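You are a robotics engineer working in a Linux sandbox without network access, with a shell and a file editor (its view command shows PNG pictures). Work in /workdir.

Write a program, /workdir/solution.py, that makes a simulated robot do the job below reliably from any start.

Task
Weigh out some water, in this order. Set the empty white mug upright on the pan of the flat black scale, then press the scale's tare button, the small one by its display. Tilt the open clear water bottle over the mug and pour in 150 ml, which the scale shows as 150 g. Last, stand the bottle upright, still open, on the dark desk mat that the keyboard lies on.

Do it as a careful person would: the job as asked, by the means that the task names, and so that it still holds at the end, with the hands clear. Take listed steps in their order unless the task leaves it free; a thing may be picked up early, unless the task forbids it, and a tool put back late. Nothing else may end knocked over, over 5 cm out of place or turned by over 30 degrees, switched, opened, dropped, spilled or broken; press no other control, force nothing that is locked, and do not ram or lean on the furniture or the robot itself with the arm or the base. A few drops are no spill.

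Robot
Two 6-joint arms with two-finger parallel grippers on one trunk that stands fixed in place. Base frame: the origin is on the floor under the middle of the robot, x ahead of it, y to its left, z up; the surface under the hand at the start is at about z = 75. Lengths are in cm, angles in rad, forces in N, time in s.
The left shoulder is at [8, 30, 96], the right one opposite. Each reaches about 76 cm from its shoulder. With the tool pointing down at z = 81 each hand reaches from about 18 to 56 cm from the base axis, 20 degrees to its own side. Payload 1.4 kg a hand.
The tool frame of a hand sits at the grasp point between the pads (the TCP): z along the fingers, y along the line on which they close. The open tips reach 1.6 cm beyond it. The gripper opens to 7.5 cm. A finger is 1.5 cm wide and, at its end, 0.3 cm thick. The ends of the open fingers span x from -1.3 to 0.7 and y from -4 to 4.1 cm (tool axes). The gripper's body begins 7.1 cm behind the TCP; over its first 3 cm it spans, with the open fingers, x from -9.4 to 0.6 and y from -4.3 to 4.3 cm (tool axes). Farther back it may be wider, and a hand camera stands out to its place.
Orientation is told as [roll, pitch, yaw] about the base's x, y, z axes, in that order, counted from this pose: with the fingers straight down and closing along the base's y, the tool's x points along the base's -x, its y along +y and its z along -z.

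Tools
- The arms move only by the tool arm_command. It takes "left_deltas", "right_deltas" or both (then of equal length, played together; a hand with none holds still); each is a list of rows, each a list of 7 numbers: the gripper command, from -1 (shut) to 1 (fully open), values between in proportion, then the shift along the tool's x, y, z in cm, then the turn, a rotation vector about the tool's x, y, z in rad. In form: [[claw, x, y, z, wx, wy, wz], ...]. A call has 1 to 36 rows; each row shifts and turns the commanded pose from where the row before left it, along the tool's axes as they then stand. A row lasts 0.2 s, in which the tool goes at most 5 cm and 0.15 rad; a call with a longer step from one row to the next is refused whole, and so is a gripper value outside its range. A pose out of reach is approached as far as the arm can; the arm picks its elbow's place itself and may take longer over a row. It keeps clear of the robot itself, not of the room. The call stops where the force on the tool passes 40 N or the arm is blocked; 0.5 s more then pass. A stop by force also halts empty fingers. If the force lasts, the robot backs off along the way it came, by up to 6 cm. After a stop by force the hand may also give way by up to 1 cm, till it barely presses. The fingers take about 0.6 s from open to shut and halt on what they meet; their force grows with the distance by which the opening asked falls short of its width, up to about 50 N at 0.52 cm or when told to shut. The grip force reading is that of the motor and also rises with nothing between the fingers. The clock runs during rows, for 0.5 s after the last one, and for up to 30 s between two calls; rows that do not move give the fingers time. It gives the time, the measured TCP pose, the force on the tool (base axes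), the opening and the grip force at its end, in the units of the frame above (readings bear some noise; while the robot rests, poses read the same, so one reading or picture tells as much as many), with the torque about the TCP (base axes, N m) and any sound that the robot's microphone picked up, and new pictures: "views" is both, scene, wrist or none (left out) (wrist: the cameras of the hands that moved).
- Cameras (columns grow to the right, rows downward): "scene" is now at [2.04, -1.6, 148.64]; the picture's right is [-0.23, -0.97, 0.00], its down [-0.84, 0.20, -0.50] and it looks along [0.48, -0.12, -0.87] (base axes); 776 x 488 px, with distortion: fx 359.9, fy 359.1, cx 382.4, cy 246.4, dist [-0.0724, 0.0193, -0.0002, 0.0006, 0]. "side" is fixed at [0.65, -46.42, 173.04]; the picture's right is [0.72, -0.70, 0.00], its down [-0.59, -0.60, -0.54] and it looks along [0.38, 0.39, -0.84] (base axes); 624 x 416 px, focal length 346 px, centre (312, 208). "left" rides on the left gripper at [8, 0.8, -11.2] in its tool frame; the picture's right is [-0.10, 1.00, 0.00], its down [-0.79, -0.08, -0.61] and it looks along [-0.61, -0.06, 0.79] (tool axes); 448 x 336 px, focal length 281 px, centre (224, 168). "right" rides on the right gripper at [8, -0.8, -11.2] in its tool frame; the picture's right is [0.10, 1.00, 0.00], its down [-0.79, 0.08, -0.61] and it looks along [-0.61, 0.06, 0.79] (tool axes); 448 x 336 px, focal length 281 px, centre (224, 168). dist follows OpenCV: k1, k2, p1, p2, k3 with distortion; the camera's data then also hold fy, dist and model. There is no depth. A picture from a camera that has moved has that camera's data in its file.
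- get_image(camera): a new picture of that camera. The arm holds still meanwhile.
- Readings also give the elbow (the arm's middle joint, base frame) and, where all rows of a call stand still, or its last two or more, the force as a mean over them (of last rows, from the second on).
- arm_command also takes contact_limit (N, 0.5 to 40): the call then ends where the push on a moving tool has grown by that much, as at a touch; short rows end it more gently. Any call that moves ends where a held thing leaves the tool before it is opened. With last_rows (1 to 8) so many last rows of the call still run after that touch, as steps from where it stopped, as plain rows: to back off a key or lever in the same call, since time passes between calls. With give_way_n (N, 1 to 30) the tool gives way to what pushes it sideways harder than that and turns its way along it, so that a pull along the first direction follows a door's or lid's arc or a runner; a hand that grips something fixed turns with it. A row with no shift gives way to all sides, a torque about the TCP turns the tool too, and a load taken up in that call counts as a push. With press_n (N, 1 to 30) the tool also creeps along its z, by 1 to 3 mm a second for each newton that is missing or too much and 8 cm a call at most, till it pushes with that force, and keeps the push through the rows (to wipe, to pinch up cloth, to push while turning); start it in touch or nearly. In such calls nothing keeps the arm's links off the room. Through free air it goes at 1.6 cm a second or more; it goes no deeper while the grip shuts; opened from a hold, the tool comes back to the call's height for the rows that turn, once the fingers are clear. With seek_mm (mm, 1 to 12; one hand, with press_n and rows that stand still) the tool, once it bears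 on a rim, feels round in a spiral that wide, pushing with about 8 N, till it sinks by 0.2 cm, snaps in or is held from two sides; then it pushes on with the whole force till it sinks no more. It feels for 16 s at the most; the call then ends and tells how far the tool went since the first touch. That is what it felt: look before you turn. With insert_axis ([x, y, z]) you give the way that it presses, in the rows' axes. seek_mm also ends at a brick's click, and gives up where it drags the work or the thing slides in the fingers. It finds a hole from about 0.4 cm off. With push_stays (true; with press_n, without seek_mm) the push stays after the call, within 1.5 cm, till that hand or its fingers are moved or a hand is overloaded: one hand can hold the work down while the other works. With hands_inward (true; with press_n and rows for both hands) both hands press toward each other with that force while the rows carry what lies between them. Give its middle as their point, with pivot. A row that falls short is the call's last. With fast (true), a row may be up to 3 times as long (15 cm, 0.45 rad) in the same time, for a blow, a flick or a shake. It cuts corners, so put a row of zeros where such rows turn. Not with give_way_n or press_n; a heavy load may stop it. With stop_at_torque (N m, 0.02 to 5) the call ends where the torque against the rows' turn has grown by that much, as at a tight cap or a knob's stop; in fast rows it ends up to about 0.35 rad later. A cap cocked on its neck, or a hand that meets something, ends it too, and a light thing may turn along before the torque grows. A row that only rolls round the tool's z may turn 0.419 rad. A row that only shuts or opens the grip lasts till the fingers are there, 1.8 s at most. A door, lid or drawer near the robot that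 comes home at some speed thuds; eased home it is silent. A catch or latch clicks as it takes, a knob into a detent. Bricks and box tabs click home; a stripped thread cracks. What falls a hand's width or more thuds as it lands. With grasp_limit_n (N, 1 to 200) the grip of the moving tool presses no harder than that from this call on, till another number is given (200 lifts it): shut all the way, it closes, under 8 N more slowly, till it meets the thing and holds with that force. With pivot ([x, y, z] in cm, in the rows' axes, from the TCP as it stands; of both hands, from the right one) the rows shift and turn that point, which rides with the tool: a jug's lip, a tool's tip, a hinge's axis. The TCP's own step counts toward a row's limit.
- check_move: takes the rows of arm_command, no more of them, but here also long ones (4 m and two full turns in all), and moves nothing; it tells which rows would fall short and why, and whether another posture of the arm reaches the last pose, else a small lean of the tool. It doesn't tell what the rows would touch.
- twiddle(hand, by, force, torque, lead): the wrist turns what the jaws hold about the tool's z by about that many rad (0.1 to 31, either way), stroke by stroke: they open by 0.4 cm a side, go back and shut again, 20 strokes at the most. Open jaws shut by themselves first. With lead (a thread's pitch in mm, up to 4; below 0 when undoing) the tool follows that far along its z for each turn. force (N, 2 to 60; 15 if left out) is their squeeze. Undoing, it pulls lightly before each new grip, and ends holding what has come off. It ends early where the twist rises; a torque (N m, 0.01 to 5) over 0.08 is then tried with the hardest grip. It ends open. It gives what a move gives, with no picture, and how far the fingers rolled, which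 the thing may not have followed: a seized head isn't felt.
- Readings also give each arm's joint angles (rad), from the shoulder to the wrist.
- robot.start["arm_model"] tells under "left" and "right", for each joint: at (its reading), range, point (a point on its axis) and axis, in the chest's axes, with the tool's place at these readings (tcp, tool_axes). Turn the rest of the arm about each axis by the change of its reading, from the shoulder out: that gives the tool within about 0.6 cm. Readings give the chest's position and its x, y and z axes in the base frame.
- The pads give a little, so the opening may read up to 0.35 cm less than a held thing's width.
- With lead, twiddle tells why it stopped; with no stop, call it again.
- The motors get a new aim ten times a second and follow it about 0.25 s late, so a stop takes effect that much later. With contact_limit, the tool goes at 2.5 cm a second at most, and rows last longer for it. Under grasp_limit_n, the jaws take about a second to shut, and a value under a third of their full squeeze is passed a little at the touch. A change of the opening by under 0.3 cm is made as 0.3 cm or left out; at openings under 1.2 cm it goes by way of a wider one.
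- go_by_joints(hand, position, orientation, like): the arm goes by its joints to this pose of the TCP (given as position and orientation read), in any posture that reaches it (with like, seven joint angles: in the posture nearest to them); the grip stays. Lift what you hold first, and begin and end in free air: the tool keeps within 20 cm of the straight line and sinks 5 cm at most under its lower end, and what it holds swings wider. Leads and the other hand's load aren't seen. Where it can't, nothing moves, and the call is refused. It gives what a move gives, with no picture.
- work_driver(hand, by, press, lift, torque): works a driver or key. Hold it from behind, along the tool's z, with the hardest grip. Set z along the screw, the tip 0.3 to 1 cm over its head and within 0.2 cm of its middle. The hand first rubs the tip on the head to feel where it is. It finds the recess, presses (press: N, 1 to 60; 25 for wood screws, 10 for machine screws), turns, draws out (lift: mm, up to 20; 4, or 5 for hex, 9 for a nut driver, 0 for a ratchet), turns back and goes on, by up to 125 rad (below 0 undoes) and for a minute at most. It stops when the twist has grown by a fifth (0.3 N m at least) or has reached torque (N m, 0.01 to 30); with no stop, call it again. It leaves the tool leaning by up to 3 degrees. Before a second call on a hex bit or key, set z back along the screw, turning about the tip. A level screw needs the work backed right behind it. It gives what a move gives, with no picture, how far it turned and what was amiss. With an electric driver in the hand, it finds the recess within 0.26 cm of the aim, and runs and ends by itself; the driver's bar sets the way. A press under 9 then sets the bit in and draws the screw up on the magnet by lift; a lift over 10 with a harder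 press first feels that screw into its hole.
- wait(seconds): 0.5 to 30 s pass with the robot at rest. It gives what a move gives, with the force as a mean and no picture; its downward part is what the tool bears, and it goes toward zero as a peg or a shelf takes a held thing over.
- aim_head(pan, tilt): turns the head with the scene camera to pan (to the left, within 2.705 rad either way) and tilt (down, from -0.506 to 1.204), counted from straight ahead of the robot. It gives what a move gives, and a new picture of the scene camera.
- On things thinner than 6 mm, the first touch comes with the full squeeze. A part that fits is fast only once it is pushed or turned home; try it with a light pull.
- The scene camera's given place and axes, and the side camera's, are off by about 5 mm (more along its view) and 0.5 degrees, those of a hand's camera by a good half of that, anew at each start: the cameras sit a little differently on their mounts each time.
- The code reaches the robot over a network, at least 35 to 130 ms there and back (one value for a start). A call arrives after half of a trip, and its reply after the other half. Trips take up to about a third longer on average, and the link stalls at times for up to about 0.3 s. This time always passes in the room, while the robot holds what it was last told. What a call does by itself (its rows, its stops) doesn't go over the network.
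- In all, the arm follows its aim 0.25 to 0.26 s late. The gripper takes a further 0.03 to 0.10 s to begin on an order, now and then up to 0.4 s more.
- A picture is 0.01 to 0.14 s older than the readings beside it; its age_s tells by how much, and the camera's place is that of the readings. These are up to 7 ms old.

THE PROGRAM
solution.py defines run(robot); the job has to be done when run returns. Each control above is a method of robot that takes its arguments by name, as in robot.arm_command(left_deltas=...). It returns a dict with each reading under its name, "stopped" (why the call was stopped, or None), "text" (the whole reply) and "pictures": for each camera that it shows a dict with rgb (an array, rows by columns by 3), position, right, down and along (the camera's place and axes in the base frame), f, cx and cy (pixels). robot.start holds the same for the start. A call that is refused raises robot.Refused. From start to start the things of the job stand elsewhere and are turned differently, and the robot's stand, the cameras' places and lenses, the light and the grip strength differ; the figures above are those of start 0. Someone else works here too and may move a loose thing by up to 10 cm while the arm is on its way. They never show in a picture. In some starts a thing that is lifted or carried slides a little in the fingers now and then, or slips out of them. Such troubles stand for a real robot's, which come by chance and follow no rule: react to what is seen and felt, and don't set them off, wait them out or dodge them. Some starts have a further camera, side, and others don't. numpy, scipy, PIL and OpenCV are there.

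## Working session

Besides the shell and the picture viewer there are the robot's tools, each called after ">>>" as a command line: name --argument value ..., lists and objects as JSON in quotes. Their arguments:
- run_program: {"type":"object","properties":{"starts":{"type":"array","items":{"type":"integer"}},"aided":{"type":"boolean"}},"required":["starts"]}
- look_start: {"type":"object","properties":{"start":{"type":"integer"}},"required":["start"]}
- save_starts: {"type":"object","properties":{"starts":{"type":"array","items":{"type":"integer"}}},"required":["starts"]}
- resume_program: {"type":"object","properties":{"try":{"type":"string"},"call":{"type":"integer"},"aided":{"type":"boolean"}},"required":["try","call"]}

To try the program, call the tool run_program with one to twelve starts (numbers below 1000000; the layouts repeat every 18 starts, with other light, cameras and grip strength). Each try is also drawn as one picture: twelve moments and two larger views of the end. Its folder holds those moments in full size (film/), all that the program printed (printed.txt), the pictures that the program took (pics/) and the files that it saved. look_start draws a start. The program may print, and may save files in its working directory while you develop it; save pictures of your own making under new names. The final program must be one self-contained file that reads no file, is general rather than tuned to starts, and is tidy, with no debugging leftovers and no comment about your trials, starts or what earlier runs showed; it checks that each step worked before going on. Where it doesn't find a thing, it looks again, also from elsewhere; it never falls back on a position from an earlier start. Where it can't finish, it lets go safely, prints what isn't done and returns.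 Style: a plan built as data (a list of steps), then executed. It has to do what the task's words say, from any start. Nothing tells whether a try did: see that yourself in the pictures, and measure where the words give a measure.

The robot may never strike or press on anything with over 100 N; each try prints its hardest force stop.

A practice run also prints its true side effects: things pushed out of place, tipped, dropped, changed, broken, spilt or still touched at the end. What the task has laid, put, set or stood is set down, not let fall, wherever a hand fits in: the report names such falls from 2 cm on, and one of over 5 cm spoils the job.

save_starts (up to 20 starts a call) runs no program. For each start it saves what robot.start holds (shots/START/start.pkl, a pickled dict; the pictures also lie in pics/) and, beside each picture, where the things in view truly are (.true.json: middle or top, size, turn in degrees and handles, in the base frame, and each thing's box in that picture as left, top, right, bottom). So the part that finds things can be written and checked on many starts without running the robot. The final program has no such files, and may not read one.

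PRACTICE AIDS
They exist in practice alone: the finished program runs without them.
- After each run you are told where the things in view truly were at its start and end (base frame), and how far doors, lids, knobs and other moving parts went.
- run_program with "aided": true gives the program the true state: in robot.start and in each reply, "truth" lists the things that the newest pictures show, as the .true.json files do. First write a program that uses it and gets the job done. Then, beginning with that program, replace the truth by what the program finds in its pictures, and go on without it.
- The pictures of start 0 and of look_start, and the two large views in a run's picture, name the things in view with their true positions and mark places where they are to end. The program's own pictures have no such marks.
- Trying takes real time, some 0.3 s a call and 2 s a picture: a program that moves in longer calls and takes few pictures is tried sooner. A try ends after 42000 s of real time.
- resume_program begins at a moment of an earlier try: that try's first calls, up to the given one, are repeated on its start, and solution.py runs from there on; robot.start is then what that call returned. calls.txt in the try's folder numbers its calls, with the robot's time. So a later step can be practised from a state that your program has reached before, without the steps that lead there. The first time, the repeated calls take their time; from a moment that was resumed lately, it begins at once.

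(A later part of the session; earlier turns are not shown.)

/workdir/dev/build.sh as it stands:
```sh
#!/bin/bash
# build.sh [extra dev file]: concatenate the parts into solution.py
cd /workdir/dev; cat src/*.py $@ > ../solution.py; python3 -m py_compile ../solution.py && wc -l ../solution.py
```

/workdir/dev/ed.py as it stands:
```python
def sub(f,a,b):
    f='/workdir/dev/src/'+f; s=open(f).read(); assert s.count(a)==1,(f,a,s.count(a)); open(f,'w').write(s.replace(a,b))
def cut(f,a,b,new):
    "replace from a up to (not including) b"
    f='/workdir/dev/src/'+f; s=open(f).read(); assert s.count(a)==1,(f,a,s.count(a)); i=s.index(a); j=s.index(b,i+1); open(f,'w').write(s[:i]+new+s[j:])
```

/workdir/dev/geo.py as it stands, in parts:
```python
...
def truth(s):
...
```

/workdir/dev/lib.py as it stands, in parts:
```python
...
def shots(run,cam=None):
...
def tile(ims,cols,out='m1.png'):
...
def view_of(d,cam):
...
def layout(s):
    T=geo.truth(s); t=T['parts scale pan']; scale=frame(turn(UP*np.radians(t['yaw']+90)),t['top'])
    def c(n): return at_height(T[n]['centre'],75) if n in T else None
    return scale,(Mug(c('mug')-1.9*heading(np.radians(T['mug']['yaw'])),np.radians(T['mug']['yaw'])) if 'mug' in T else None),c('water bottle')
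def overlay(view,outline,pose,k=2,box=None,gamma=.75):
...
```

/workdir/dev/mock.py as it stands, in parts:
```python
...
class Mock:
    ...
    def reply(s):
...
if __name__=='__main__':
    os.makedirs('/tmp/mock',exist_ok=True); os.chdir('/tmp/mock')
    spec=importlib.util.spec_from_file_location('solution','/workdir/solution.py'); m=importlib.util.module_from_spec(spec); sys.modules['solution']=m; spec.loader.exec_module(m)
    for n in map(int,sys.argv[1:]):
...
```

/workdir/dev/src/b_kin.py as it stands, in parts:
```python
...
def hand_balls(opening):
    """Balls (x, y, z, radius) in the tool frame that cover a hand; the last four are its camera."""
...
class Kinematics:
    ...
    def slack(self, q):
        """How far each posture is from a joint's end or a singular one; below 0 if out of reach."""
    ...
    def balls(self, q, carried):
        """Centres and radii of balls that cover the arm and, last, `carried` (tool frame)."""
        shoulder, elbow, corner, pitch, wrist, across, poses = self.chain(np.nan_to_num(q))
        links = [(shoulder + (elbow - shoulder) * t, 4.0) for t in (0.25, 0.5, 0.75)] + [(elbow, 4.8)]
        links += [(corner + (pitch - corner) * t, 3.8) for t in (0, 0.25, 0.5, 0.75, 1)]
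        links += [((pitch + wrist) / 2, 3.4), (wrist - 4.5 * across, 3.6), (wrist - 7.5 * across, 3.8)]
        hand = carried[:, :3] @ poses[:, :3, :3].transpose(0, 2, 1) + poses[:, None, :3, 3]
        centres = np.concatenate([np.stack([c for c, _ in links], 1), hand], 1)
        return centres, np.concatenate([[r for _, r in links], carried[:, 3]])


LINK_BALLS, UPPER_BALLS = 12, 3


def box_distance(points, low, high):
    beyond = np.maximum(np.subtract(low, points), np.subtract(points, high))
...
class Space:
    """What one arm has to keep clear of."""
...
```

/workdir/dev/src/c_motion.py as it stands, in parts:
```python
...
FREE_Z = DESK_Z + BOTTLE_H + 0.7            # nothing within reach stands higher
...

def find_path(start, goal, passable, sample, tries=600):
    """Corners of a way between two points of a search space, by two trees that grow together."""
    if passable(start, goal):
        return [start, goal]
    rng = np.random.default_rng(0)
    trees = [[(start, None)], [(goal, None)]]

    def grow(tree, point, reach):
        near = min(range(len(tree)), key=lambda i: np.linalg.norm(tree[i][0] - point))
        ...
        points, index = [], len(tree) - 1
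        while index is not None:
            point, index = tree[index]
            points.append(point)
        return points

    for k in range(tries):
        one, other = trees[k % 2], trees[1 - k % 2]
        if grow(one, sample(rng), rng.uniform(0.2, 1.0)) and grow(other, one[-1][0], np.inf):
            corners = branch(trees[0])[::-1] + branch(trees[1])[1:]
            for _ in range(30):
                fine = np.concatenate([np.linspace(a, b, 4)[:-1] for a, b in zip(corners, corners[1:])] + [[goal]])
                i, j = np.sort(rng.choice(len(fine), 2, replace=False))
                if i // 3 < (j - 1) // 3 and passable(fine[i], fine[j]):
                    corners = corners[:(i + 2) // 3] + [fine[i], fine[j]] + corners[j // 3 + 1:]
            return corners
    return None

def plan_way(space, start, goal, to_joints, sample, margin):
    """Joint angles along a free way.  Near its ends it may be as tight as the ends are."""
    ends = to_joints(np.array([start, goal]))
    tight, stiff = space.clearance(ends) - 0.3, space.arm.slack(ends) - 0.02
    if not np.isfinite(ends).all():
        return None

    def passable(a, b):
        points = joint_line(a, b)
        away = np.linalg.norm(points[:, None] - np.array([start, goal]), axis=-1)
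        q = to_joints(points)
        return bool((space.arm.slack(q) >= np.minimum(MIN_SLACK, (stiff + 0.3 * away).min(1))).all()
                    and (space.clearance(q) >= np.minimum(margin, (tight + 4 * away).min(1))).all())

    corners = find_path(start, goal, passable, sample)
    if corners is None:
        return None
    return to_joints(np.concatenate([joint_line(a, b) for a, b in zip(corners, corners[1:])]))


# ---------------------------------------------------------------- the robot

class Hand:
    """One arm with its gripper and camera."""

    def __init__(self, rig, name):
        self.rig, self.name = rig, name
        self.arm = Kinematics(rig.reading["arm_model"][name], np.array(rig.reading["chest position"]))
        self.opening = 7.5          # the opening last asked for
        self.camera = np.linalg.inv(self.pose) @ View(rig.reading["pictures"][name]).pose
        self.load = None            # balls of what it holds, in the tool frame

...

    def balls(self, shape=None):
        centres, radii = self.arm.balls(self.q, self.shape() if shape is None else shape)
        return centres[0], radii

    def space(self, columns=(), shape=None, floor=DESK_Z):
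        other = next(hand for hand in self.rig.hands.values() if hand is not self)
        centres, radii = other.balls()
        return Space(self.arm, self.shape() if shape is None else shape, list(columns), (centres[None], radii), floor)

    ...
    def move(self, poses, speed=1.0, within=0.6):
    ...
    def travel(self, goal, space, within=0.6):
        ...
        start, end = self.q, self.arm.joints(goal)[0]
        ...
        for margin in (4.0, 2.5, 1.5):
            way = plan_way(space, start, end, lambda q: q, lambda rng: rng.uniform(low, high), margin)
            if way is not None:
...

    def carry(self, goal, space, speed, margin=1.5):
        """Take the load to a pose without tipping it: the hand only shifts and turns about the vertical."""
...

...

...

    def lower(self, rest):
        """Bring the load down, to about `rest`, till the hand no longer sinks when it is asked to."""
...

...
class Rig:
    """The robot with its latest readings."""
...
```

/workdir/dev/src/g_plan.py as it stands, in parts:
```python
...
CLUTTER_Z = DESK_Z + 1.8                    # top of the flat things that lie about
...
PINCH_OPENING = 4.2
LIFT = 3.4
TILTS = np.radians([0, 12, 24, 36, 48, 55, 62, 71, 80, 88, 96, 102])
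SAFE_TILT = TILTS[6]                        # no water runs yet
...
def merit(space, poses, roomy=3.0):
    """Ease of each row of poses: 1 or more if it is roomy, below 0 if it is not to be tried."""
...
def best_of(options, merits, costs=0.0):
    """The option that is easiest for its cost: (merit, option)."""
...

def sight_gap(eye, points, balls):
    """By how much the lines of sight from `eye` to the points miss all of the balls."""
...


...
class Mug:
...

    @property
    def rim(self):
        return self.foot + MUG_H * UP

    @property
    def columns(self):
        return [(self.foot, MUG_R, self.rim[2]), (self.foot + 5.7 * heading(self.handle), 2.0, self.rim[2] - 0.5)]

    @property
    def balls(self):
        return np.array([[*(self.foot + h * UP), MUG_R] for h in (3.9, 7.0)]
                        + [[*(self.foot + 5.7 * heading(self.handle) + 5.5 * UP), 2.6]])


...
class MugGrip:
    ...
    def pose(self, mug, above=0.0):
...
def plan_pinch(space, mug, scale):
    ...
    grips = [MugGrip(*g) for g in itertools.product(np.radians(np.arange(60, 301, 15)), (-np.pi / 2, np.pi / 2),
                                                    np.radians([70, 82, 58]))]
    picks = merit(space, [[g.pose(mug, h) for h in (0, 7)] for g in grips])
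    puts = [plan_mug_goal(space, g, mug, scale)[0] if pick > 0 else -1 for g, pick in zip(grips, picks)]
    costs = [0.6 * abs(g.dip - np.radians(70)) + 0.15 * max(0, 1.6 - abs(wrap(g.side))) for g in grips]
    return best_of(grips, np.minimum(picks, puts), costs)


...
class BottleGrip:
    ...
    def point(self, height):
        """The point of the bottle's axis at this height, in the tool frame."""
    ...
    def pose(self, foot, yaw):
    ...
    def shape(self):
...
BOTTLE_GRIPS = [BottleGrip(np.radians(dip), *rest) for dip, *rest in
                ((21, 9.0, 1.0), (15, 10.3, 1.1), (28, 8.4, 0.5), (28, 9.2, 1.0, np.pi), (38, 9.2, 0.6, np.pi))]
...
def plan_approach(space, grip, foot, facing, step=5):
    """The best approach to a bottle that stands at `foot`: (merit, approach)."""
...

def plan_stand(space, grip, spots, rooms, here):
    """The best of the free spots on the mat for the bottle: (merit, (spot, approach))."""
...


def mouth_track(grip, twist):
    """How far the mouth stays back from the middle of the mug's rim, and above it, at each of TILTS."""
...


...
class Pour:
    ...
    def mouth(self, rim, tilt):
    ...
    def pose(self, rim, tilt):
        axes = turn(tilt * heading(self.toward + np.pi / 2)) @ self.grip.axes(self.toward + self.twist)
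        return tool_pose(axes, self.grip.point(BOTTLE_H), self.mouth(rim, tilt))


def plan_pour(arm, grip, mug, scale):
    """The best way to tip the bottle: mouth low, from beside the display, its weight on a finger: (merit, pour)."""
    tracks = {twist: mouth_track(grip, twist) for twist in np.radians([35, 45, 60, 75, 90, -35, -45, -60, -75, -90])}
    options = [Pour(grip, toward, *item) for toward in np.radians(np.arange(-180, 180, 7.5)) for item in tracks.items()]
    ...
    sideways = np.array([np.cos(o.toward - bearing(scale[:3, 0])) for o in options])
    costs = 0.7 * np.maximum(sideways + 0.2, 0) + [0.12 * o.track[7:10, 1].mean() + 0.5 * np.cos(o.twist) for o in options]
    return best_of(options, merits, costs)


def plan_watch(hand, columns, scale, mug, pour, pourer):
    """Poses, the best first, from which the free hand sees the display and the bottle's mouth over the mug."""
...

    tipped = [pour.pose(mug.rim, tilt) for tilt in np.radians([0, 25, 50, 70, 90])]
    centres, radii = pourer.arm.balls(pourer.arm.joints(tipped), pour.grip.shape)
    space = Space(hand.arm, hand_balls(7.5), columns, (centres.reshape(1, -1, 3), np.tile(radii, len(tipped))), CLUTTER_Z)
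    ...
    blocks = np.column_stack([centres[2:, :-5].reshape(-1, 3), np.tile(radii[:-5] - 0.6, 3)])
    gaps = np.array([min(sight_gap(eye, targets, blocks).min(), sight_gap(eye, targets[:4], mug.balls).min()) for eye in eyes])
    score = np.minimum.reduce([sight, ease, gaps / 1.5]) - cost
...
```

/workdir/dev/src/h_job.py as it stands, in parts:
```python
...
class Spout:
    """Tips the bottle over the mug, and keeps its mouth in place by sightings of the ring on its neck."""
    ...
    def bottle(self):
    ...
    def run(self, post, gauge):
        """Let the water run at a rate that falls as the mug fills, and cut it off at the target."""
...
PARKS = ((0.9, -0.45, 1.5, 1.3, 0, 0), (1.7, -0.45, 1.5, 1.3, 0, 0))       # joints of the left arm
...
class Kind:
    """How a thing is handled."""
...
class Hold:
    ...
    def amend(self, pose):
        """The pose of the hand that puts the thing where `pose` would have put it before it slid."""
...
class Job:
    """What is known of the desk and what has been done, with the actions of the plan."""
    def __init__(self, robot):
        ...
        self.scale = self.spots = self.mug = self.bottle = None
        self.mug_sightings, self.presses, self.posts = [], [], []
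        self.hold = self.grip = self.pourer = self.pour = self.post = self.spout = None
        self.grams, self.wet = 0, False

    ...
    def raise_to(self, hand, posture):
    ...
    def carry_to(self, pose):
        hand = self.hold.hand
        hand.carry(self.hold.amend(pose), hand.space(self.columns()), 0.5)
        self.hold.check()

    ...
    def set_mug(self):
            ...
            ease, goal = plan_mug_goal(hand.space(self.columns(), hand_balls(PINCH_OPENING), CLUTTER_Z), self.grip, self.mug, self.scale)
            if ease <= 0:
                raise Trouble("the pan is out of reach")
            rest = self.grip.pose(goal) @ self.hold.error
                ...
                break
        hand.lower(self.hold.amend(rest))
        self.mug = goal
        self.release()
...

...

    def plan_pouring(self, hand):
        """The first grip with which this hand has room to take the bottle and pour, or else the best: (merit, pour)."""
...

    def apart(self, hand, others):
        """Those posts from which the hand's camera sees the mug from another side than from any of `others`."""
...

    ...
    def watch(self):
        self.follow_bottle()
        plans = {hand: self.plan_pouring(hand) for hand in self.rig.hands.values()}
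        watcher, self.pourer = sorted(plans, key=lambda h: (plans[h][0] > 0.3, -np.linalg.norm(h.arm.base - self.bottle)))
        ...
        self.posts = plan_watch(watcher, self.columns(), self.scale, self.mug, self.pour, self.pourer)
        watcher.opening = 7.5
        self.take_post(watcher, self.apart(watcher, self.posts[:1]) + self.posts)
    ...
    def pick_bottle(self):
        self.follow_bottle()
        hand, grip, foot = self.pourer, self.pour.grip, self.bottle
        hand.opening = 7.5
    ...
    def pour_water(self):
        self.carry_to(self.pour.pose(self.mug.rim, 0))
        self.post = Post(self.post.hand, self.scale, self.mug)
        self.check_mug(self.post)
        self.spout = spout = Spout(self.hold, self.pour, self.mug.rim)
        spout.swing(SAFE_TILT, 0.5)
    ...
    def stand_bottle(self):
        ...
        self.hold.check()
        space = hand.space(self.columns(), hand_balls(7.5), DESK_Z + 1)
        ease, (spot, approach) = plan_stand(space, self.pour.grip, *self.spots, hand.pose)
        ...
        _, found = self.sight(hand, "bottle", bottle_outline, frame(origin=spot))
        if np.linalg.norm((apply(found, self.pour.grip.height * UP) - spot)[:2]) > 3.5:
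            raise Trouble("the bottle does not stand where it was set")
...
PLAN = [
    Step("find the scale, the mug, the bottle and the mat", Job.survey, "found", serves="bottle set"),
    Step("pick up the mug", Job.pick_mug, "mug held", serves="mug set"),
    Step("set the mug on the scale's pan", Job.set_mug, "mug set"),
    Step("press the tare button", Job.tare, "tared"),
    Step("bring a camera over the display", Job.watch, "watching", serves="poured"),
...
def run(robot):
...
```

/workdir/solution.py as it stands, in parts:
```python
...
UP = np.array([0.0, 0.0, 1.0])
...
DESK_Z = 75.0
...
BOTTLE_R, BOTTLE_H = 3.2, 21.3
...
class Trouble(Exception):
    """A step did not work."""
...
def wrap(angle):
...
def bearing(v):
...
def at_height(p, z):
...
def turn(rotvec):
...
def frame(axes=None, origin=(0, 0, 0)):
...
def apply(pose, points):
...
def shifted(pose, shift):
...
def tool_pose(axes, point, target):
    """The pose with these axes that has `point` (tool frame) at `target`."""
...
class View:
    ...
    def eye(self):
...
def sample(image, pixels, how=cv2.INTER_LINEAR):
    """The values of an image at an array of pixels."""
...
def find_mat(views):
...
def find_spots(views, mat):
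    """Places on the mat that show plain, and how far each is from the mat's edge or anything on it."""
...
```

```bash
cd /workdir/dev; cp -r src /tmp/src_015; cat > /tmp/e1.py <<'E'
import sys; sys.path.insert(0,'/workdir/dev')
from ed import *
cut('c_motion.py','    def carry(self, goal','    def lower(','')
sub('c_motion.py','''

# ---------------------------------------------------------------- the robot
''','''

def plan_carry(space, here, goal):
    """Poses, as low as may be, that take a load to `goal` untipped: the hand only shifts and turns about the vertical."""
    spin = wrap(bearing(goal[:3, 1]) - bearing(here[:3, 1]))
    start, end = np.append(here[:3, 3] / 20, 0), np.append(goal[:3, 3] / 20, spin)

    def joints(points):
        poses = np.tile(np.eye(4), (len(points), 1, 1))
        poses[:, :3, :3], poses[:, :3, 3] = turn(points[:, 3:] * UP) @ here[:3, :3], points[:, :3] * 20
        return space.arm.joints(poses)

    for rise in (0.0, 0.25, 0.7):
        low, high = np.minimum(start, end) - (0.7, 0.7, 0, 0.7), np.maximum(start, end) + (0.7, 0.7, rise, 0.7)
        way = plan_way(space, start, end, joints, (low, high), 1.5)
        if way is not None:
            return [*space.arm.poses(way[:-1]), goal]
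    return None


# ---------------------------------------------------------------- the robot
''')
sub('c_motion.py','def find_path(start, goal, passable, sample, tries=600):','def find_path(start, goal, passable, box, tries=600):')
sub('c_motion.py','grow(one, sample(rng), ','grow(one, rng.uniform(*box), ')
sub('c_motion.py','def plan_way(space, start, goal, to_joints, sample, margin):','def plan_way(space, start, goal, to_joints, box, margin):')
sub('c_motion.py','find_path(start, goal, passable, sample)\n','find_path(start, goal, passable, box)\n')
sub('c_motion.py','lambda q: q, lambda rng: rng.uniform(low, high), margin)','lambda q: q, (low, high), margin)')
sub('c_motion.py','''    def balls(self, shape=None):
        centres, radii = self.arm.balls(self.q, self.shape() if shape is None else shape)
        return centres[0], radii

    def space(self, columns=(), shape=None, floor=DESK_Z):
        other = next(hand for hand in self.rig.hands.values() if hand is not self)
        centres, radii = other.balls()
''','''    @property
    def other(self):
        return next(hand for hand in self.rig.hands.values() if hand is not self)

    def balls(self, shape=None):
        centres, radii = self.arm.balls(self.q, self.shape() if shape is None else shape)
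        return centres[0], radii

    def space(self, columns=(), shape=None, floor=DESK_Z):
        centres, radii = self.other.balls()
''')
sub('b_kin.py','''        return centres, np.concatenate([[r for _, r in links], carried[:, 3]])
''','''        return centres, np.concatenate([[r for _, r in links], carried[:, 3]])

    def sweep(self, poses, carried):
        """The balls of all these poses together."""
        centres, radii = self.balls(self.joints(poses), carried)
        return centres.reshape(1, -1, 3), np.tile(radii, len(poses))
''')
sub('g_plan.py','''def sight_gap(''','''def ranked(options, merits, costs):
    """The options that may be tried, the easiest for its cost first: (its merit less its cost, option)."""
    worth = merits - np.asarray(costs)
    return [(worth[k], options[k]) for k in np.argsort(-worth, kind="stable") if merits[k] > 0]


def sight_gap(''')
cut('g_plan.py','def plan_stand(','def mouth_track','''def plan_stand(hand_space, load_space, grip, spots, rooms, here):
    """The best of the free spots on the mat to which the bottle can be carried: (spot, approach), or None."""
    costs = 0.25 * np.maximum(7.5 - rooms, 0) + 0.015 * np.linalg.norm(spots - here[:3, 3], axis=1)
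    order = np.argsort(costs)[:40]
    merits, approaches = zip(*(plan_approach(hand_space, grip, spots[k], bearing(here[:3, 2]), 10) for k in order))
    for _, (spot, approach) in ranked(list(zip(spots[order], approaches)), np.array(merits), costs[order])[:12:3]:
        if plan_carry(load_space, here, approach.pose(spot + HOVER * UP)):
            return spot, approach
    return None


''')
sub('g_plan.py','LIFT = 3.4\n','LIFT, HOVER = 3.4, 3.0                      # the bottle over the desk, and over the mat\n')
sub('g_plan.py','''        return tool_pose(axes, self.grip.point(BOTTLE_H), self.mouth(rim, tilt))
''','''        return tool_pose(axes, self.grip.point(BOTTLE_H), self.mouth(rim, tilt))

    def resembles(self, other):
        return (self.grip.roll == other.grip.roll and abs(wrap(self.toward - other.toward)) < 0.35
                and abs(self.twist - other.twist) < 0.6)
''')
sub('g_plan.py','''def plan_pour(arm, grip, mug, scale):
    """The best way to tip the bottle: mouth low, from beside the display, its weight on a finger: (merit, pour)."""''','''def plan_pours(arm, grip, mug, scale):
    """Ways to tip the bottle, ranked: best with its mouth low, its weight on a finger and the display left free."""''')
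sub('g_plan.py','''    costs = 0.7 * np.maximum(sideways + 0.2, 0) + [0.12 * o.track[7:10, 1].mean() + 0.5 * np.cos(o.twist) for o in options]
    return best_of(options, merits, costs)''','''    costs = 0.7 * np.maximum(sideways + 0.2, 0) + [0.12 * o.track[7:10, 1].mean() + 0.5 * np.cos(o.twist) for o in options]
    return ranked(options, merits, costs)''')
cut('g_plan.py','    centres, radii = pourer.arm.balls(','    gaps = np.array([min(sight_gap','''    ease = merit(Space(hand.arm, hand_balls(7.5), columns, pourer.arm.sweep(tipped, pour.grip.shape), CLUTTER_Z), poses[:, None], 4.5)
    centres, radii = pourer.arm.balls(pourer.arm.joints(tipped[2:]), pour.grip.shape)
    blocks = np.column_stack([centres[:, :-5].reshape(-1, 3), np.tile(radii[:-5] - 0.6, 3)])
''')
sub('h_job.py','''        hand.carry(self.hold.amend(pose), hand.space(self.columns()), 0.5)
''','''        way = plan_carry(hand.space(self.columns()), hand.pose, self.hold.amend(pose))
        if way is None:
            raise Trouble(f"there is no free way for the {self.hold.kind.name}")
        hand.move(way, 0.5, 0.4)
''')
cut('h_job.py','    def plan_pouring(','    def apart(','''    def bottle_grips(self):
        """The hands and grips that have room at the bottle, the likeliest first: (worth, hand, grip)."""
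        grips = []
        for hand, (rank, grip) in itertools.product(self.rig.hands.values(), enumerate(BOTTLE_GRIPS)):
            ease, _ = plan_approach(Space(hand.arm, hand_balls(7.5), self.mug.columns), grip, self.bottle, 0)
            if ease > 0:
                grips.append((min(ease, 0.7) - 0.15 * rank - 0.02 * np.linalg.norm(hand.arm.base - self.bottle), hand, grip))
        return sorted(grips, key=lambda option: -option[0])

    def reaches_mat(self, hand, grip, facing, pour=None, posts=()):
        """Whether the hand can carry the bottle from where it stands to the mat, by way of the pour if one is given."""
        others = hand.other.arm.sweep(posts or [hand.other.pose], hand_balls(7.5))
        empty, laden = (Space(hand.arm, shape, self.mug.columns, others) for shape in (hand_balls(7.5), grip.shape))
        ease, approach = plan_approach(empty, grip, self.bottle, facing)
        lifted = approach.pose(self.bottle + LIFT * UP)
        here = lifted if pour is None else pour.pose(self.mug.rim, 0)
        return ease > 0 and plan_carry(laden, lifted, here) and plan_stand(empty, laden, grip, *self.spots, here)

    def choose_pour(self):
        """Choose a way to pour, unlike those tried, that the other hand can watch and that leads on to the mat."""
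        ways = [(worth + more - 0.4 * sum(pour.resembles(tried) for tried in self.pours), hand, pour)
                for worth, hand, grip in self.bottle_grips() for more, pour in plan_pours(hand.arm, grip, self.mug, self.scale)]
        rejected = []
        for _, hand, pour in sorted(ways, key=lambda way: -way[0]):
            if len(rejected) > 15 or any(hand is other and pour.resembles(like) for other, like in rejected):
                continue
            posts = plan_watch(hand.other, self.columns(), self.scale, self.mug, pour, hand)
            if posts and self.reaches_mat(hand, pour.grip, pour.toward + pour.twist, pour, posts[:1]):
                self.pourer, self.grip, self.posts = hand, pour.grip, posts
                return self.pours.append(pour)
            rejected.append((hand, pour))
        raise Trouble("neither hand has room to take the bottle and pour")

''')
cut('h_job.py','        plans = {hand: self.plan_pouring(hand)','        watcher.opening = 7.5','''        self.choose_pour()
        watcher = self.pourer.other
        if self.pourer.pose[2, 3] < FREE_Z:
            self.pourer.rise()
            self.raise_to(self.pourer, PARKS[0])
''')
cut('h_job.py','        hand, grip, foot = self.pourer, self.pour.grip','        if ease <= 0:\n            raise Trouble("the hand has no room at the bottle")','''        hand, grip, foot, facing = self.pourer, self.grip, self.bottle, self.pours[-1].toward + self.pours[-1].twist
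        if "poured" in self.facts:
            ways = (way for _, *way in self.bottle_grips() if self.reaches_mat(*way, facing))
            hand, self.grip = _, grip = next(ways, (hand, grip))
        hand.opening = 7.5
        space = hand.space(self.mug.columns, hand_balls(7.5))
        ease, approach = plan_approach(space, grip, foot, facing)
''')
sub('h_job.py','''        self.carry_to(self.pour.pose(self.mug.rim, 0))
''','''        self.carry_to(self.pours[-1].pose(self.mug.rim, 0))
''')
sub('h_job.py','Spout(self.hold, self.pour, self.mug.rim)','Spout(self.hold, self.pours[-1], self.mug.rim)')
cut('h_job.py','        space = hand.space(self.columns(), hand_balls(7.5), DESK_Z + 1)','        hand.lower(self.hold.amend(rest))\n        self.hold.away','''        empty = hand.space(self.columns(), hand_balls(7.5), DESK_Z + 1)
        plan = plan_stand(empty, hand.space(self.columns()), self.grip, *self.spots, hand.pose)
        if plan is None:
            raise Trouble("no free place on the mat is within reach")
        spot, approach = plan
        rest = approach.pose(spot) @ self.hold.error
        self.carry_to(shifted(rest, HOVER * UP))
''')
sub('h_job.py','apply(found, self.pour.grip.height * UP)','apply(found, self.grip.height * UP)')
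sub('h_job.py','''        self.mug_sightings, self.presses, self.posts = [], [], []
        self.hold = self.grip = self.pourer = self.pour = self.post = self.spout = None''','''        self.mug_sightings, self.presses, self.pours, self.posts = [], [], [], []
        self.hold = self.grip = self.pourer = self.post = self.spout = None''')
E
python3 /tmp/e1.py; ./build.sh
cat > mock3.py <<'E'
# kinematic stand-in, random layouts, reading errors: mock3.py seed0 seed1 [wide]
import sys, os, importlib.util, numpy as np, geo, time, traceback, pickle, io, contextlib
from mock import Mock
os.makedirs('/tmp/mock',exist_ok=True); os.chdir('/tmp/mock')
spec=importlib.util.spec_from_file_location('solution','/workdir/solution.py'); m=importlib.util.module_from_spec(spec); sys.modules['solution']=m; spec.loader.exec_module(m)
SP,RO=pickle.load(open('/workdir/dev/spots.pkl','rb'))
G={}
def layout(seed,mode):
    r=np.random.default_rng(seed); s=10 if mode.startswith('t') or (mode[0] in 'nw' and r.random()<.15) else int(r.choice([0,1,2,3,4,5,6,7,8,9,11,12,13,14,15,16,17]))
    T=geo.truth(s); t=T['parts scale pan']; scale=m.frame(m.turn(m.UP*np.radians(t['yaw']+90)),t['top'])
    while True:
        if mode in('t','f','tw'): mug,bot=(m.apply(np.linalg.inv(scale),T[n]['centre'])[:2]+r.normal(0,.6,2) for n in('mug','water bottle'))
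        else: mug,bot=r.uniform((-9,-33),(5,-18)),r.uniform((-16,13),(0,30))
        if 'w' in mode or mode=='f':
            a=r.uniform(0,7); d=r.uniform(4,10)*np.array([np.cos(a),np.sin(a)])
            if r.random()<.5: mug=mug+d
            else: bot=bot+d
        if abs(mug[1])>14 and abs(bot[1])>12.5 and min(mug[0],bot[0])>-19: break
    f=lambda p:m.at_height(m.apply(scale,[*p,0]),75)
    return s,scale,m.Mug(f(mug),r.uniform(-3.14,3.14)),f(bot),r
class M(Mock):
    def arm_command(s,**k):
        t0=s.t; super().arm_command(**k); j=G.get('job')
        if j and j.hold: s.w[j.hold.hand.name]=.6 if j.hold.kind.name=='mug' else 5.5
        if j:
            for h in j.rig.hands.values():
                if h.name+'_deltas' in k and h.arm.slack(h.arm.joints(s.T[h.name]))[0]<-.03: G['notes'].add('limit:'+[f.name for f in traceback.extract_stack() if 'solution' in f.filename][1])
        s.flow(s.t-t0); return s.reply()
    def wait(s,seconds): s.flow(seconds); return super().wait(seconds)
    def flow(s,dt):
        j=G.get('job')
        if j and j.spout:
            t=np.degrees(np.arccos(np.clip(j.spout.bottle[2,2],-1,1)))
            for _ in range(20): G['m']+=1.8*max(t-76-G['m']/21,0)**2*dt/20
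    def get_image(s,camera): s.t+=.15; s.flow(.15); G['cam']=camera; return super().get_image(camera)
def recognise(self,views):
    if G['job'] is None: self.scale,self.mug,self.bottle=G['lay']
    G['job']=self; self.spots=m.apply(self.scale,SP),RO; return []
m.Job.recognise=recognise; m.Job.follow_bottle=lambda s:None; m.Job.follow_scale=lambda s:False
m.Rig.look_round=lambda s:[]
def locate(view,o,pose,*a,**k):
    if a[1:2]==(m.HELD_SPREAD,) or G['cam'] not in m.HANDS: return pose,.8
    key=(G['cam'],o.__name__)
    if key in G['seen'] and np.linalg.norm(G['seen'][key]-pose[:3,3])<2.5: return pose,.8
    r=G['r']; c=pose[:3,3]+9*m.UP; P=m.frame(origin=c+r.normal(0,.6,3))@m.frame(m.turn(r.normal(0,.035,3)))@m.frame(origin=-c)@pose
    if o is m.ring_outline or any(f.name=='__init__' for f in traceback.extract_stack()): return pose,.8
    G['seen'][key]=P[:3,3]; return P,.8
m.locate=locate
m.find_handle=lambda s:G['job'].mug.handle
class R:
    def __init__(s,*a): pass
    def read(s,v,e): return int(round(G['m']))
m.Reader=R
mode=sys.argv[3] if len(sys.argv)>3 else 'n'
if 'slip' in sys.argv:
    _st=m.Job.stand_bottle
    def st(self):
        if not G.get('slipped'):
            G['slipped']=1; self.bottle=m.at_height(m.apply(self.hold.hand.pose,self.grip.point(0)),75); self.hold.kind=m.Kind('bottle',m.held_bottle_outline,14,(9,10),7.5,3); raise m.Trouble('slip')
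        _st(self)
    m.PLAN[7].action=st
for n in range(int(sys.argv[1]),int(sys.argv[2])):
    s,*lay,r=layout(n,mode); G.update(lay=lay,r=r,m=0,job=None,notes=set(),seen={},slipped=0); rob=M(s); t=time.process_time(); out=io.StringIO()
    with contextlib.redirect_stdout(out):
        try: m.run(rob)
        except Exception: print('CRASH',traceback.format_exc()[-500:])
    L=out.getvalue().strip().split('\n'); j=G['job']; p=j.pours[-1] if j.pours else None
    print(n,'s',s,'mug',lay[1].foot[:2].round(),'bot',lay[2][:2].round(),p and f'{j.pourer.name[0]} g{m.BOTTLE_GRIPS.index(p.grip)} tow {np.degrees(m.wrap(p.toward-m.bearing(lay[0][:3,0]))):.0f} tw {np.degrees(p.twist):.0f} posts {len(j.posts)}','cpu',round(time.process_time()-t),*G['notes'],'OK' if L[-1].startswith('Done') else 'FAIL',*[l[9:110] for l in dict.fromkeys(L[:-1])],flush=True)
E
python3 - <<'E'
from lib import *
S=shots('015_start37')[:2]; V=[view_of(d,next(iter(d['pictures']))) for d in S]
mat,e=find_mat(V); sp,ro=find_spots(V,mat); sc=layout(1)[0]; P=apply(np.linalg.inv(sc),sp); print(e,len(P),P.min(0),P.max(0),ro.max()); pickle.dump((P,ro),open('spots.pkl','wb'))
E
export OMP_NUM_THREADS=1 OPENBLAS_NUM_THREADS=1; (timeout 500 python3 mock3.py 0 6 t > /tmp/a.txt 2>&1 & timeout 500 python3 mock3.py 100 108 n > /tmp/b.txt 2>&1; wait); cat /tmp/a.txt /tmp/b.txt | cut -c1-330
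```

```text
1926 ../solution.py
1.3170102834701538 56 [10.   22.35 -1.5 ] [30.44 42.84 -1.5 ] 9.1
0 s 10 mug [53.  9.] bot [17. 51.] l g3 tow -128 tw 45 posts 608 cpu 10 OK
1 s 10 mug [53.  9.] bot [18. 51.] l g3 tow -172 tw 75 posts 894 cpu 8 OK
2 s 10 mug [53.  9.] bot [18. 50.] l g3 tow -143 tw 60 posts 794 cpu 9 OK
3 s 10 mug [55.  8.] bot [17. 51.] l g3 tow -172 tw 75 posts 894 cpu 9 OK
4 s 10 mug [53.  8.] bot [17. 52.] l g3 tow -143 tw 60 posts 794 cpu 10 OK
5 s 10 mug [53.  8.] bot [17. 51.] l g3 tow -172 tw 75 posts 894 cpu 8 OK
100 s 2 mug [ 40. -33.] bot [44. 22.] l g0 tow -105 tw 45 posts 396 cpu 13 OK
101 s 12 mug [ 57. -30.] bot [44. 23.] l g0 tow -128 tw 90 posts 760 cpu 12 OK
102 s 9 mug [ 47. -30.] bot [40. 20.] l g0 tow -180 tw 90 posts 1004 cpu 13 OK
103 s 1 mug [ 38. -21.] bot [43. 14.] l g0 tow -180 tw 90 posts 1044 cpu 13 OK
104 s 5 mug [ 44. -32.] bot [40. 25.] l g0 tow -105 tw 45 posts 452 cpu 13 OK
105 s 17 mug [ 42. -31.] bot [40. 11.] l g0 tow -158 tw 90 posts 1070 cpu 14 OK
106 s 7 mug [ 43. -37.] bot [49.  4.] l g0 tow -142 tw 90 posts 865 cpu 14 OK
107 s 16 mug [ 53. -23.] bot [47. 13.] l g0 tow -142 tw 90 posts 836 cpu 13 OK
```

```bash
cd /workdir/dev; export OMP_NUM_THREADS=1 OPENBLAS_NUM_THREADS=1; (timeout 560 python3 mock3.py 200 230 tw > /tmp/a.txt 2>&1 & timeout 560 python3 mock3.py 300 340 w > /tmp/b.txt 2>&1; wait); wc -l /tmp/a.txt /tmp/b.txt; cat /tmp/a.txt /tmp/b.txt | grep -v "cpu [0-9]* OK$" | cut -c1-330; cat /tmp/b.txt | grep -o " [lr] g[0-9].*tw -\?[0-9]*" | awk '{print $1,$2,$6}' | sort | uniq -c
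```

```text
  30 /tmp/a.txt
  37 /tmp/b.txt
  67 total
200 s 10 mug [53.  9.] bot [17. 44.] None cpu 6 FAIL  bring a camera over the display: neither hand has room to take the bottle and pour.
203 s 10 mug [53.  8.] bot [ 8. 53.] None cpu 121 FAIL  bring a camera over the display: neither hand has room to take the bottle and pour.
207 s 10 mug [54.  8.] bot [24. 52.] l g0 tow -128 tw 45 posts 754 cpu 10 limit:park OK
208 s 10 mug [53.  8.] bot [21. 58.] l g0 tow -128 tw 45 posts 754 cpu 10 limit:park OK
213 s 10 mug [53.  8.] bot [ 8. 47.] None cpu 6 FAIL  bring a camera over the display: neither hand has room to take the bottle and pour.
214 s 10 mug [54. 10.] bot [12. 44.] None cpu 6 FAIL  bring a camera over the display: neither hand has room to take the bottle and pour.
215 s 10 mug [53.  9.] bot [12. 46.] None cpu 6 FAIL  bring a camera over the display: neither hand has room to take the bottle and pour.
217 s 10 mug [53.  8.] bot [ 7. 50.] None cpu 82 FAIL  bring a camera over the display: neither hand has room to take the bottle and pour.
225 s 10 mug [60.  1.] bot [17. 50.] None cpu 0 FAIL  pick up the mug: neither hand has room for it.
229 s 10 mug [53.  9.] bot [19. 45.] None cpu 92 FAIL  bring a camera over the display: neither hand has room to take the bottle and pour.
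306 s 10 mug [67. 10.] bot [17. 50.] None cpu 0 FAIL  pick up the mug: neither hand has room for it.
332 s 10 mug [51. 14.] bot [23. 40.] None cpu 144 FAIL  bring a camera over the display: neither hand has room to take the bottle and pour.
      7 l g0 45
      1 l g0 60
     26 l g0 90
      1 l g3 75
```

```bash
cd /workdir/dev; python3 - <<'E'
from ed import *
sub('g_plan.py','np.radians([70, 82, 58]))]','np.radians([70, 82, 58, 48]))]')
sub('g_plan.py','costs = [0.6 * abs(g.dip - np.radians(70)) + 0.15 * max(0, 1.6 - abs(wrap(g.side))) for g in grips]','costs = [0.6 * abs(g.dip - 1.22) + 4 * max(0, 1 - g.dip) + 0.15 * max(0, 1.6 - abs(wrap(g.side))) for g in grips]')
E
./build.sh; export OMP_NUM_THREADS=1 OPENBLAS_NUM_THREADS=1; ( (python3 mock3.py 225 226 tw; python3 mock3.py 306 307 w; python3 mock3.py 10 14 t slip) > /tmp/a.txt 2>&1 & timeout 560 python3 mock3.py 400 406 n slip > /tmp/b.txt 2>&1; wait); cat /tmp/a.txt /tmp/b.txt | cut -c1-260
```

```text
1926 ../solution.py
225 s 10 mug [60.  1.] bot [17. 50.] l g4 tow -128 tw 45 posts 254 cpu 9 OK
306 s 10 mug [67. 10.] bot [17. 50.] l g3 tow -172 tw 75 posts 894 cpu 7 OK
10 s 10 mug [53.  8.] bot [17. 51.] l g3 tow -172 tw 75 posts 894 cpu 11 limit:park OK  stand the bottle on the mat: slip.
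11 s 10 mug [52.  9.] bot [18. 51.] l g3 tow -172 tw 75 posts 894 cpu 11 OK  stand the bottle on the mat: slip.
12 s 10 mug [52.  9.] bot [17. 52.] l g3 tow -172 tw 75 posts 894 cpu 11 OK  stand the bottle on the mat: slip.
13 s 10 mug [55.  8.] bot [17. 51.] l g3 tow -172 tw 75 posts 894 cpu 10 OK  stand the bottle on the mat: slip.
400 s 5 mug [ 54. -28.] bot [39. 15.] l g0 tow -150 tw 90 posts 959 cpu 14 OK  stand the bottle on the mat: slip.
401 s 3 mug [ 47. -21.] bot [53. 22.] l g0 tow -135 tw 90 posts 752 cpu 13 OK  stand the bottle on the mat: slip.
402 s 2 mug [ 39. -29.] bot [43. 13.] l g0 tow -180 tw 90 posts 1009 cpu 16 OK  stand the bottle on the mat: slip.
403 s 1 mug [ 40. -21.] bot [39. 17.] l g0 tow -180 tw 90 posts 1044 cpu 16 OK  stand the bottle on the mat: slip.
404 s 9 mug [ 40. -26.] bot [35. 18.] l g0 tow -180 tw 90 posts 1004 cpu 16 OK  stand the bottle on the mat: slip.
405 s 3 mug [ 56. -21.] bot [48. 20.] l g0 tow -135 tw 90 posts 752 cpu 13 OK  stand the bottle on the mat: slip.
```

```bash
cd /workdir/dev; ./build.sh devtools.py
```

```text
1983 ../solution.py
```

>>> run_program --starts '[46,64,82]' --aided true

```text
start 46: the program ran to its end; ended at 217 s after 199 calls; force stops 0; side effects: none; picture: runs/016_start46/film.png
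truly, at the start (base frame, cm): mug middle [52.9, 8.7, 79.7], turned 123.0 degrees; parts scale pan top [39.5, 31.0, 76.8], turned -45.0 degrees; parts scale tare button middle [36.0, 19.7, 76.9], slid to -0.0 (shut 0.0, open 0.2); water bottle middle [17.0, 51.0, 85.6], turned 156.0 degrees; desk mat middle [27.8, 72.4, 75.1], turned -48.0 degrees; parts scale middle [38.2, 29.7, 75.9], turned -45.0 degrees; memory card middle [44.5, 51.3, 75.1], turned -5.0 degrees; memory card middle [47.7, 55.3, 75.1], turned -63.0 degrees; blue backup stick middle [55.7, 53.9, 75.4], turned 65.0 degrees; spare drive middle [52.2, 59.3, 75.1], turned -21.0 degrees; orange rescue stick middle [59.7, 56.5, 75.4], turned 30.0 degrees; lid middle [7.1, 49.5, 75.6], turned -45.0 degrees
truly, at the end (base frame, cm): mug middle [41.8, 32.1, 81.5], turned 62.0 degrees; parts scale pan top [39.5, 31.0, 76.8], turned -45.0 degrees; parts scale tare button middle [36.0, 19.7, 76.9], slid to -0.0 (shut 0.0, open 0.2); water bottle middle [31.3, 59.7, 85.9], turned -171.0 degrees; desk mat middle [27.8, 72.4, 75.1], turned -48.0 degrees; lid middle [7.1, 49.5, 75.6], turned -45.0 degrees
truly, parts that move: parts scale tare button slides from 0 (shut) to 2 (open) mm: -0 at the start, -0 to 2 on the way, -0 at the end; top pedestal drawer slides from 0 (shut) to 455 (open) mm: 0 at the start, 0 to 0 on the way, 0 at the end; space bar slides from 0 (shut) to 2 (open) mm: -0 at the start, -0 to -0 on the way, -0 at the end; Alt Gr key slides from 0 (shut) to 2 (open) mm: -0 at the start, -0 to -0 on the way, -0 at the end; V key slides from 0 (shut) to 2 (open) mm: -0 at the start, -0 to -0 on the way, -0 at the end; C key slides from 0 (shut) to 2 (open) mm: -0 at the start, -0 to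 -0 on the way, -0 at the end; B key slides from 0 (shut) to 2 (open) mm: -0 at the start, -0 to -0 on the way, -0 at the end; right Ctrl key slides from 0 (shut) to 2 (open) mm: -0 at the start, -0 to -0 on the way, -0 at the end
Done; the scale shows 148 g.

start 64: the program ran to its end; ended at 280 s after 162 calls; force stops 0; side effects: water tipped; spilled 255 ml or g; something was spilt; picture: runs/016_start64/film.png
truly, at the start (base frame, cm): mug middle [52.9, 8.7, 79.7], turned 123.0 degrees; parts scale pan top [39.5, 31.0, 76.8], turned -45.0 degrees; parts scale tare button middle [36.0, 19.7, 76.9], slid to -0.0 (shut 0.0, open 0.2); water bottle middle [17.0, 51.0, 85.6], turned 156.0 degrees; desk mat middle [27.8, 72.4, 75.1], turned -48.0 degrees; parts scale middle [38.2, 29.7, 75.9], turned -45.0 degrees; memory card middle [44.5, 51.3, 75.1], turned -5.0 degrees; memory card middle [47.7, 55.3, 75.1], turned -63.0 degrees; blue backup stick middle [55.7, 53.9, 75.4], turned 65.0 degrees; spare drive middle [52.2, 59.3, 75.1], turned -21.0 degrees; orange rescue stick middle [59.7, 56.5, 75.4], turned 30.0 degrees; lid middle [7.1, 49.5, 75.6], turned -45.0 degrees; white data plug at the switch middle [71.5, 59.5, 76.5], turned -45.0 degrees
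truly, at the end (base frame, cm): mug middle [41.2, 32.7, 81.5], turned 67.0 degrees; parts scale pan top [39.5, 31.0, 76.8], turned -45.0 degrees; parts scale tare button middle [36.0, 19.7, 76.9], slid to -0.0 (shut 0.0, open 0.2); water bottle middle [10.8, 58.4, 78.2], turned -132.0 degrees; desk mat middle [27.8, 72.4, 75.1], turned -48.0 degrees; lid middle [7.1, 49.5, 75.6], turned -45.0 degrees
truly, parts that move: parts scale tare button slides from 0 (shut) to 2 (open) mm: -0 at the start, -0 to 2 on the way, -0 at the end; top pedestal drawer slides from 0 (shut) to 455 (open) mm: 0 at the start, 0 to 0 on the way, 0 at the end; space bar slides from 0 (shut) to 2 (open) mm: -0 at the start, -0 to -0 on the way, -0 at the end; Alt key slides from 0 (shut) to 2 (open) mm: -0 at the start, -0 to -0 on the way, -0 at the end; Menu key slides from 0 (shut) to 2 (open) mm: -0 at the start, -0 to -0 on the way, -0 at the end; FN key slides from 0 (shut) to 2 (open) mm: -0 at the start, -0 to -0 on the way, -0 at the end; Alt Gr key slides from 0 (shut) to 2 (open) mm: -0 at the start, -0 to -0 on the way, -0 at the end; V key slides from 0 (shut) to 2 (open) mm: -0 at the start, -0 to -0 on the way, -0 at the end
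Could not pour in 150 g: the bottle's mouth does not show over the mug.
Could not find the scale, the mug, the bottle and the mat: the left hand did not get where it should.
Could not find the scale, the mug, the bottle and the mat: the left hand did not get where it should.
Could not find the scale, the mug, the bottle and the mat: the left hand did not get where it should.
Could not find the scale, the mug, the bottle and the mat: the left hand did not get where it should.
Could not find the scale, the mug, the bottle and the mat: the left hand did not get where it should.
Could not find the scale, the mug, the bottle and the mat: no picture shows the bottle.
Not done: find the scale, the mug, the bottle and the mat; bring a camera over the display; pick up the bottle; pour in 150 g; stand the bottle on the mat; draw the hands clear.

start 82: the program ran to its end; ended at 230 s after 183 calls; force stops 0; side effects: none; picture: runs/016_start82/film.png
truly, at the start (base frame, cm): mug middle [52.9, 8.7, 79.7], turned 123.0 degrees; parts scale pan top [39.5, 31.0, 76.8], turned -45.0 degrees; parts scale tare button middle [36.0, 19.7, 76.9], slid to -0.0 (shut 0.0, open 0.2); water bottle middle [17.0, 51.0, 85.6], turned 156.0 degrees; desk mat middle [27.8, 72.4, 75.1], turned -48.0 degrees; parts scale middle [38.2, 29.7, 75.9], turned -45.0 degrees; memory card middle [44.5, 51.3, 75.1], turned -5.0 degrees; memory card middle [47.7, 55.3, 75.1], turned -63.0 degrees; blue backup stick middle [55.7, 53.9, 75.4], turned 65.0 degrees; spare drive middle [52.2, 59.3, 75.1], turned -21.0 degrees; orange rescue stick middle [59.7, 56.5, 75.4], turned 30.0 degrees; lid middle [7.1, 49.5, 75.6], turned -45.0 degrees
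truly, at the end (base frame, cm): mug middle [40.3, 32.6, 81.5], turned 77.0 degrees; parts scale tare button middle [36.0, 19.7, 76.9], slid to -0.0 (shut 0.0, open 0.2); water bottle middle [41.0, 9.4, 85.6], turned 84.0 degrees; desk mat middle [27.8, 72.4, 75.1], turned -48.0 degrees; lid middle [7.1, 49.5, 75.6], turned -45.0 degrees
truly, parts that move: parts scale tare button slides from 0 (shut) to 2 (open) mm: -0 at the start, -0 to 2 on the way, -0 at the end; top pedestal drawer slides from 0 (shut) to 455 (open) mm: 0 at the start, 0 to 0 on the way, 0 at the end; Alt key slides from 0 (shut) to 2 (open) mm: -0 at the start, -0 to -0 on the way, -0 at the end; space bar slides from 0 (shut) to 2 (open) mm: -0 at the start, -0 to -0 on the way, -0 at the end; Menu key slides from 0 (shut) to 2 (open) mm: -0 at the start, -0 to -0 on the way, -0 at the end; FN key slides from 0 (shut) to 2 (open) mm: -0 at the start, -0 to -0 on the way, -0 at the end; left Ctrl key slides from 0 (shut) to 2 (open) mm: -0 at the start, -0 to -0 on the way, -0 at the end; C key slides from 0 (shut) to 2 (open) mm: -0 at the start, -0 to -0 on the way, -0 at the end
Done; the scale shows 150 g.
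```

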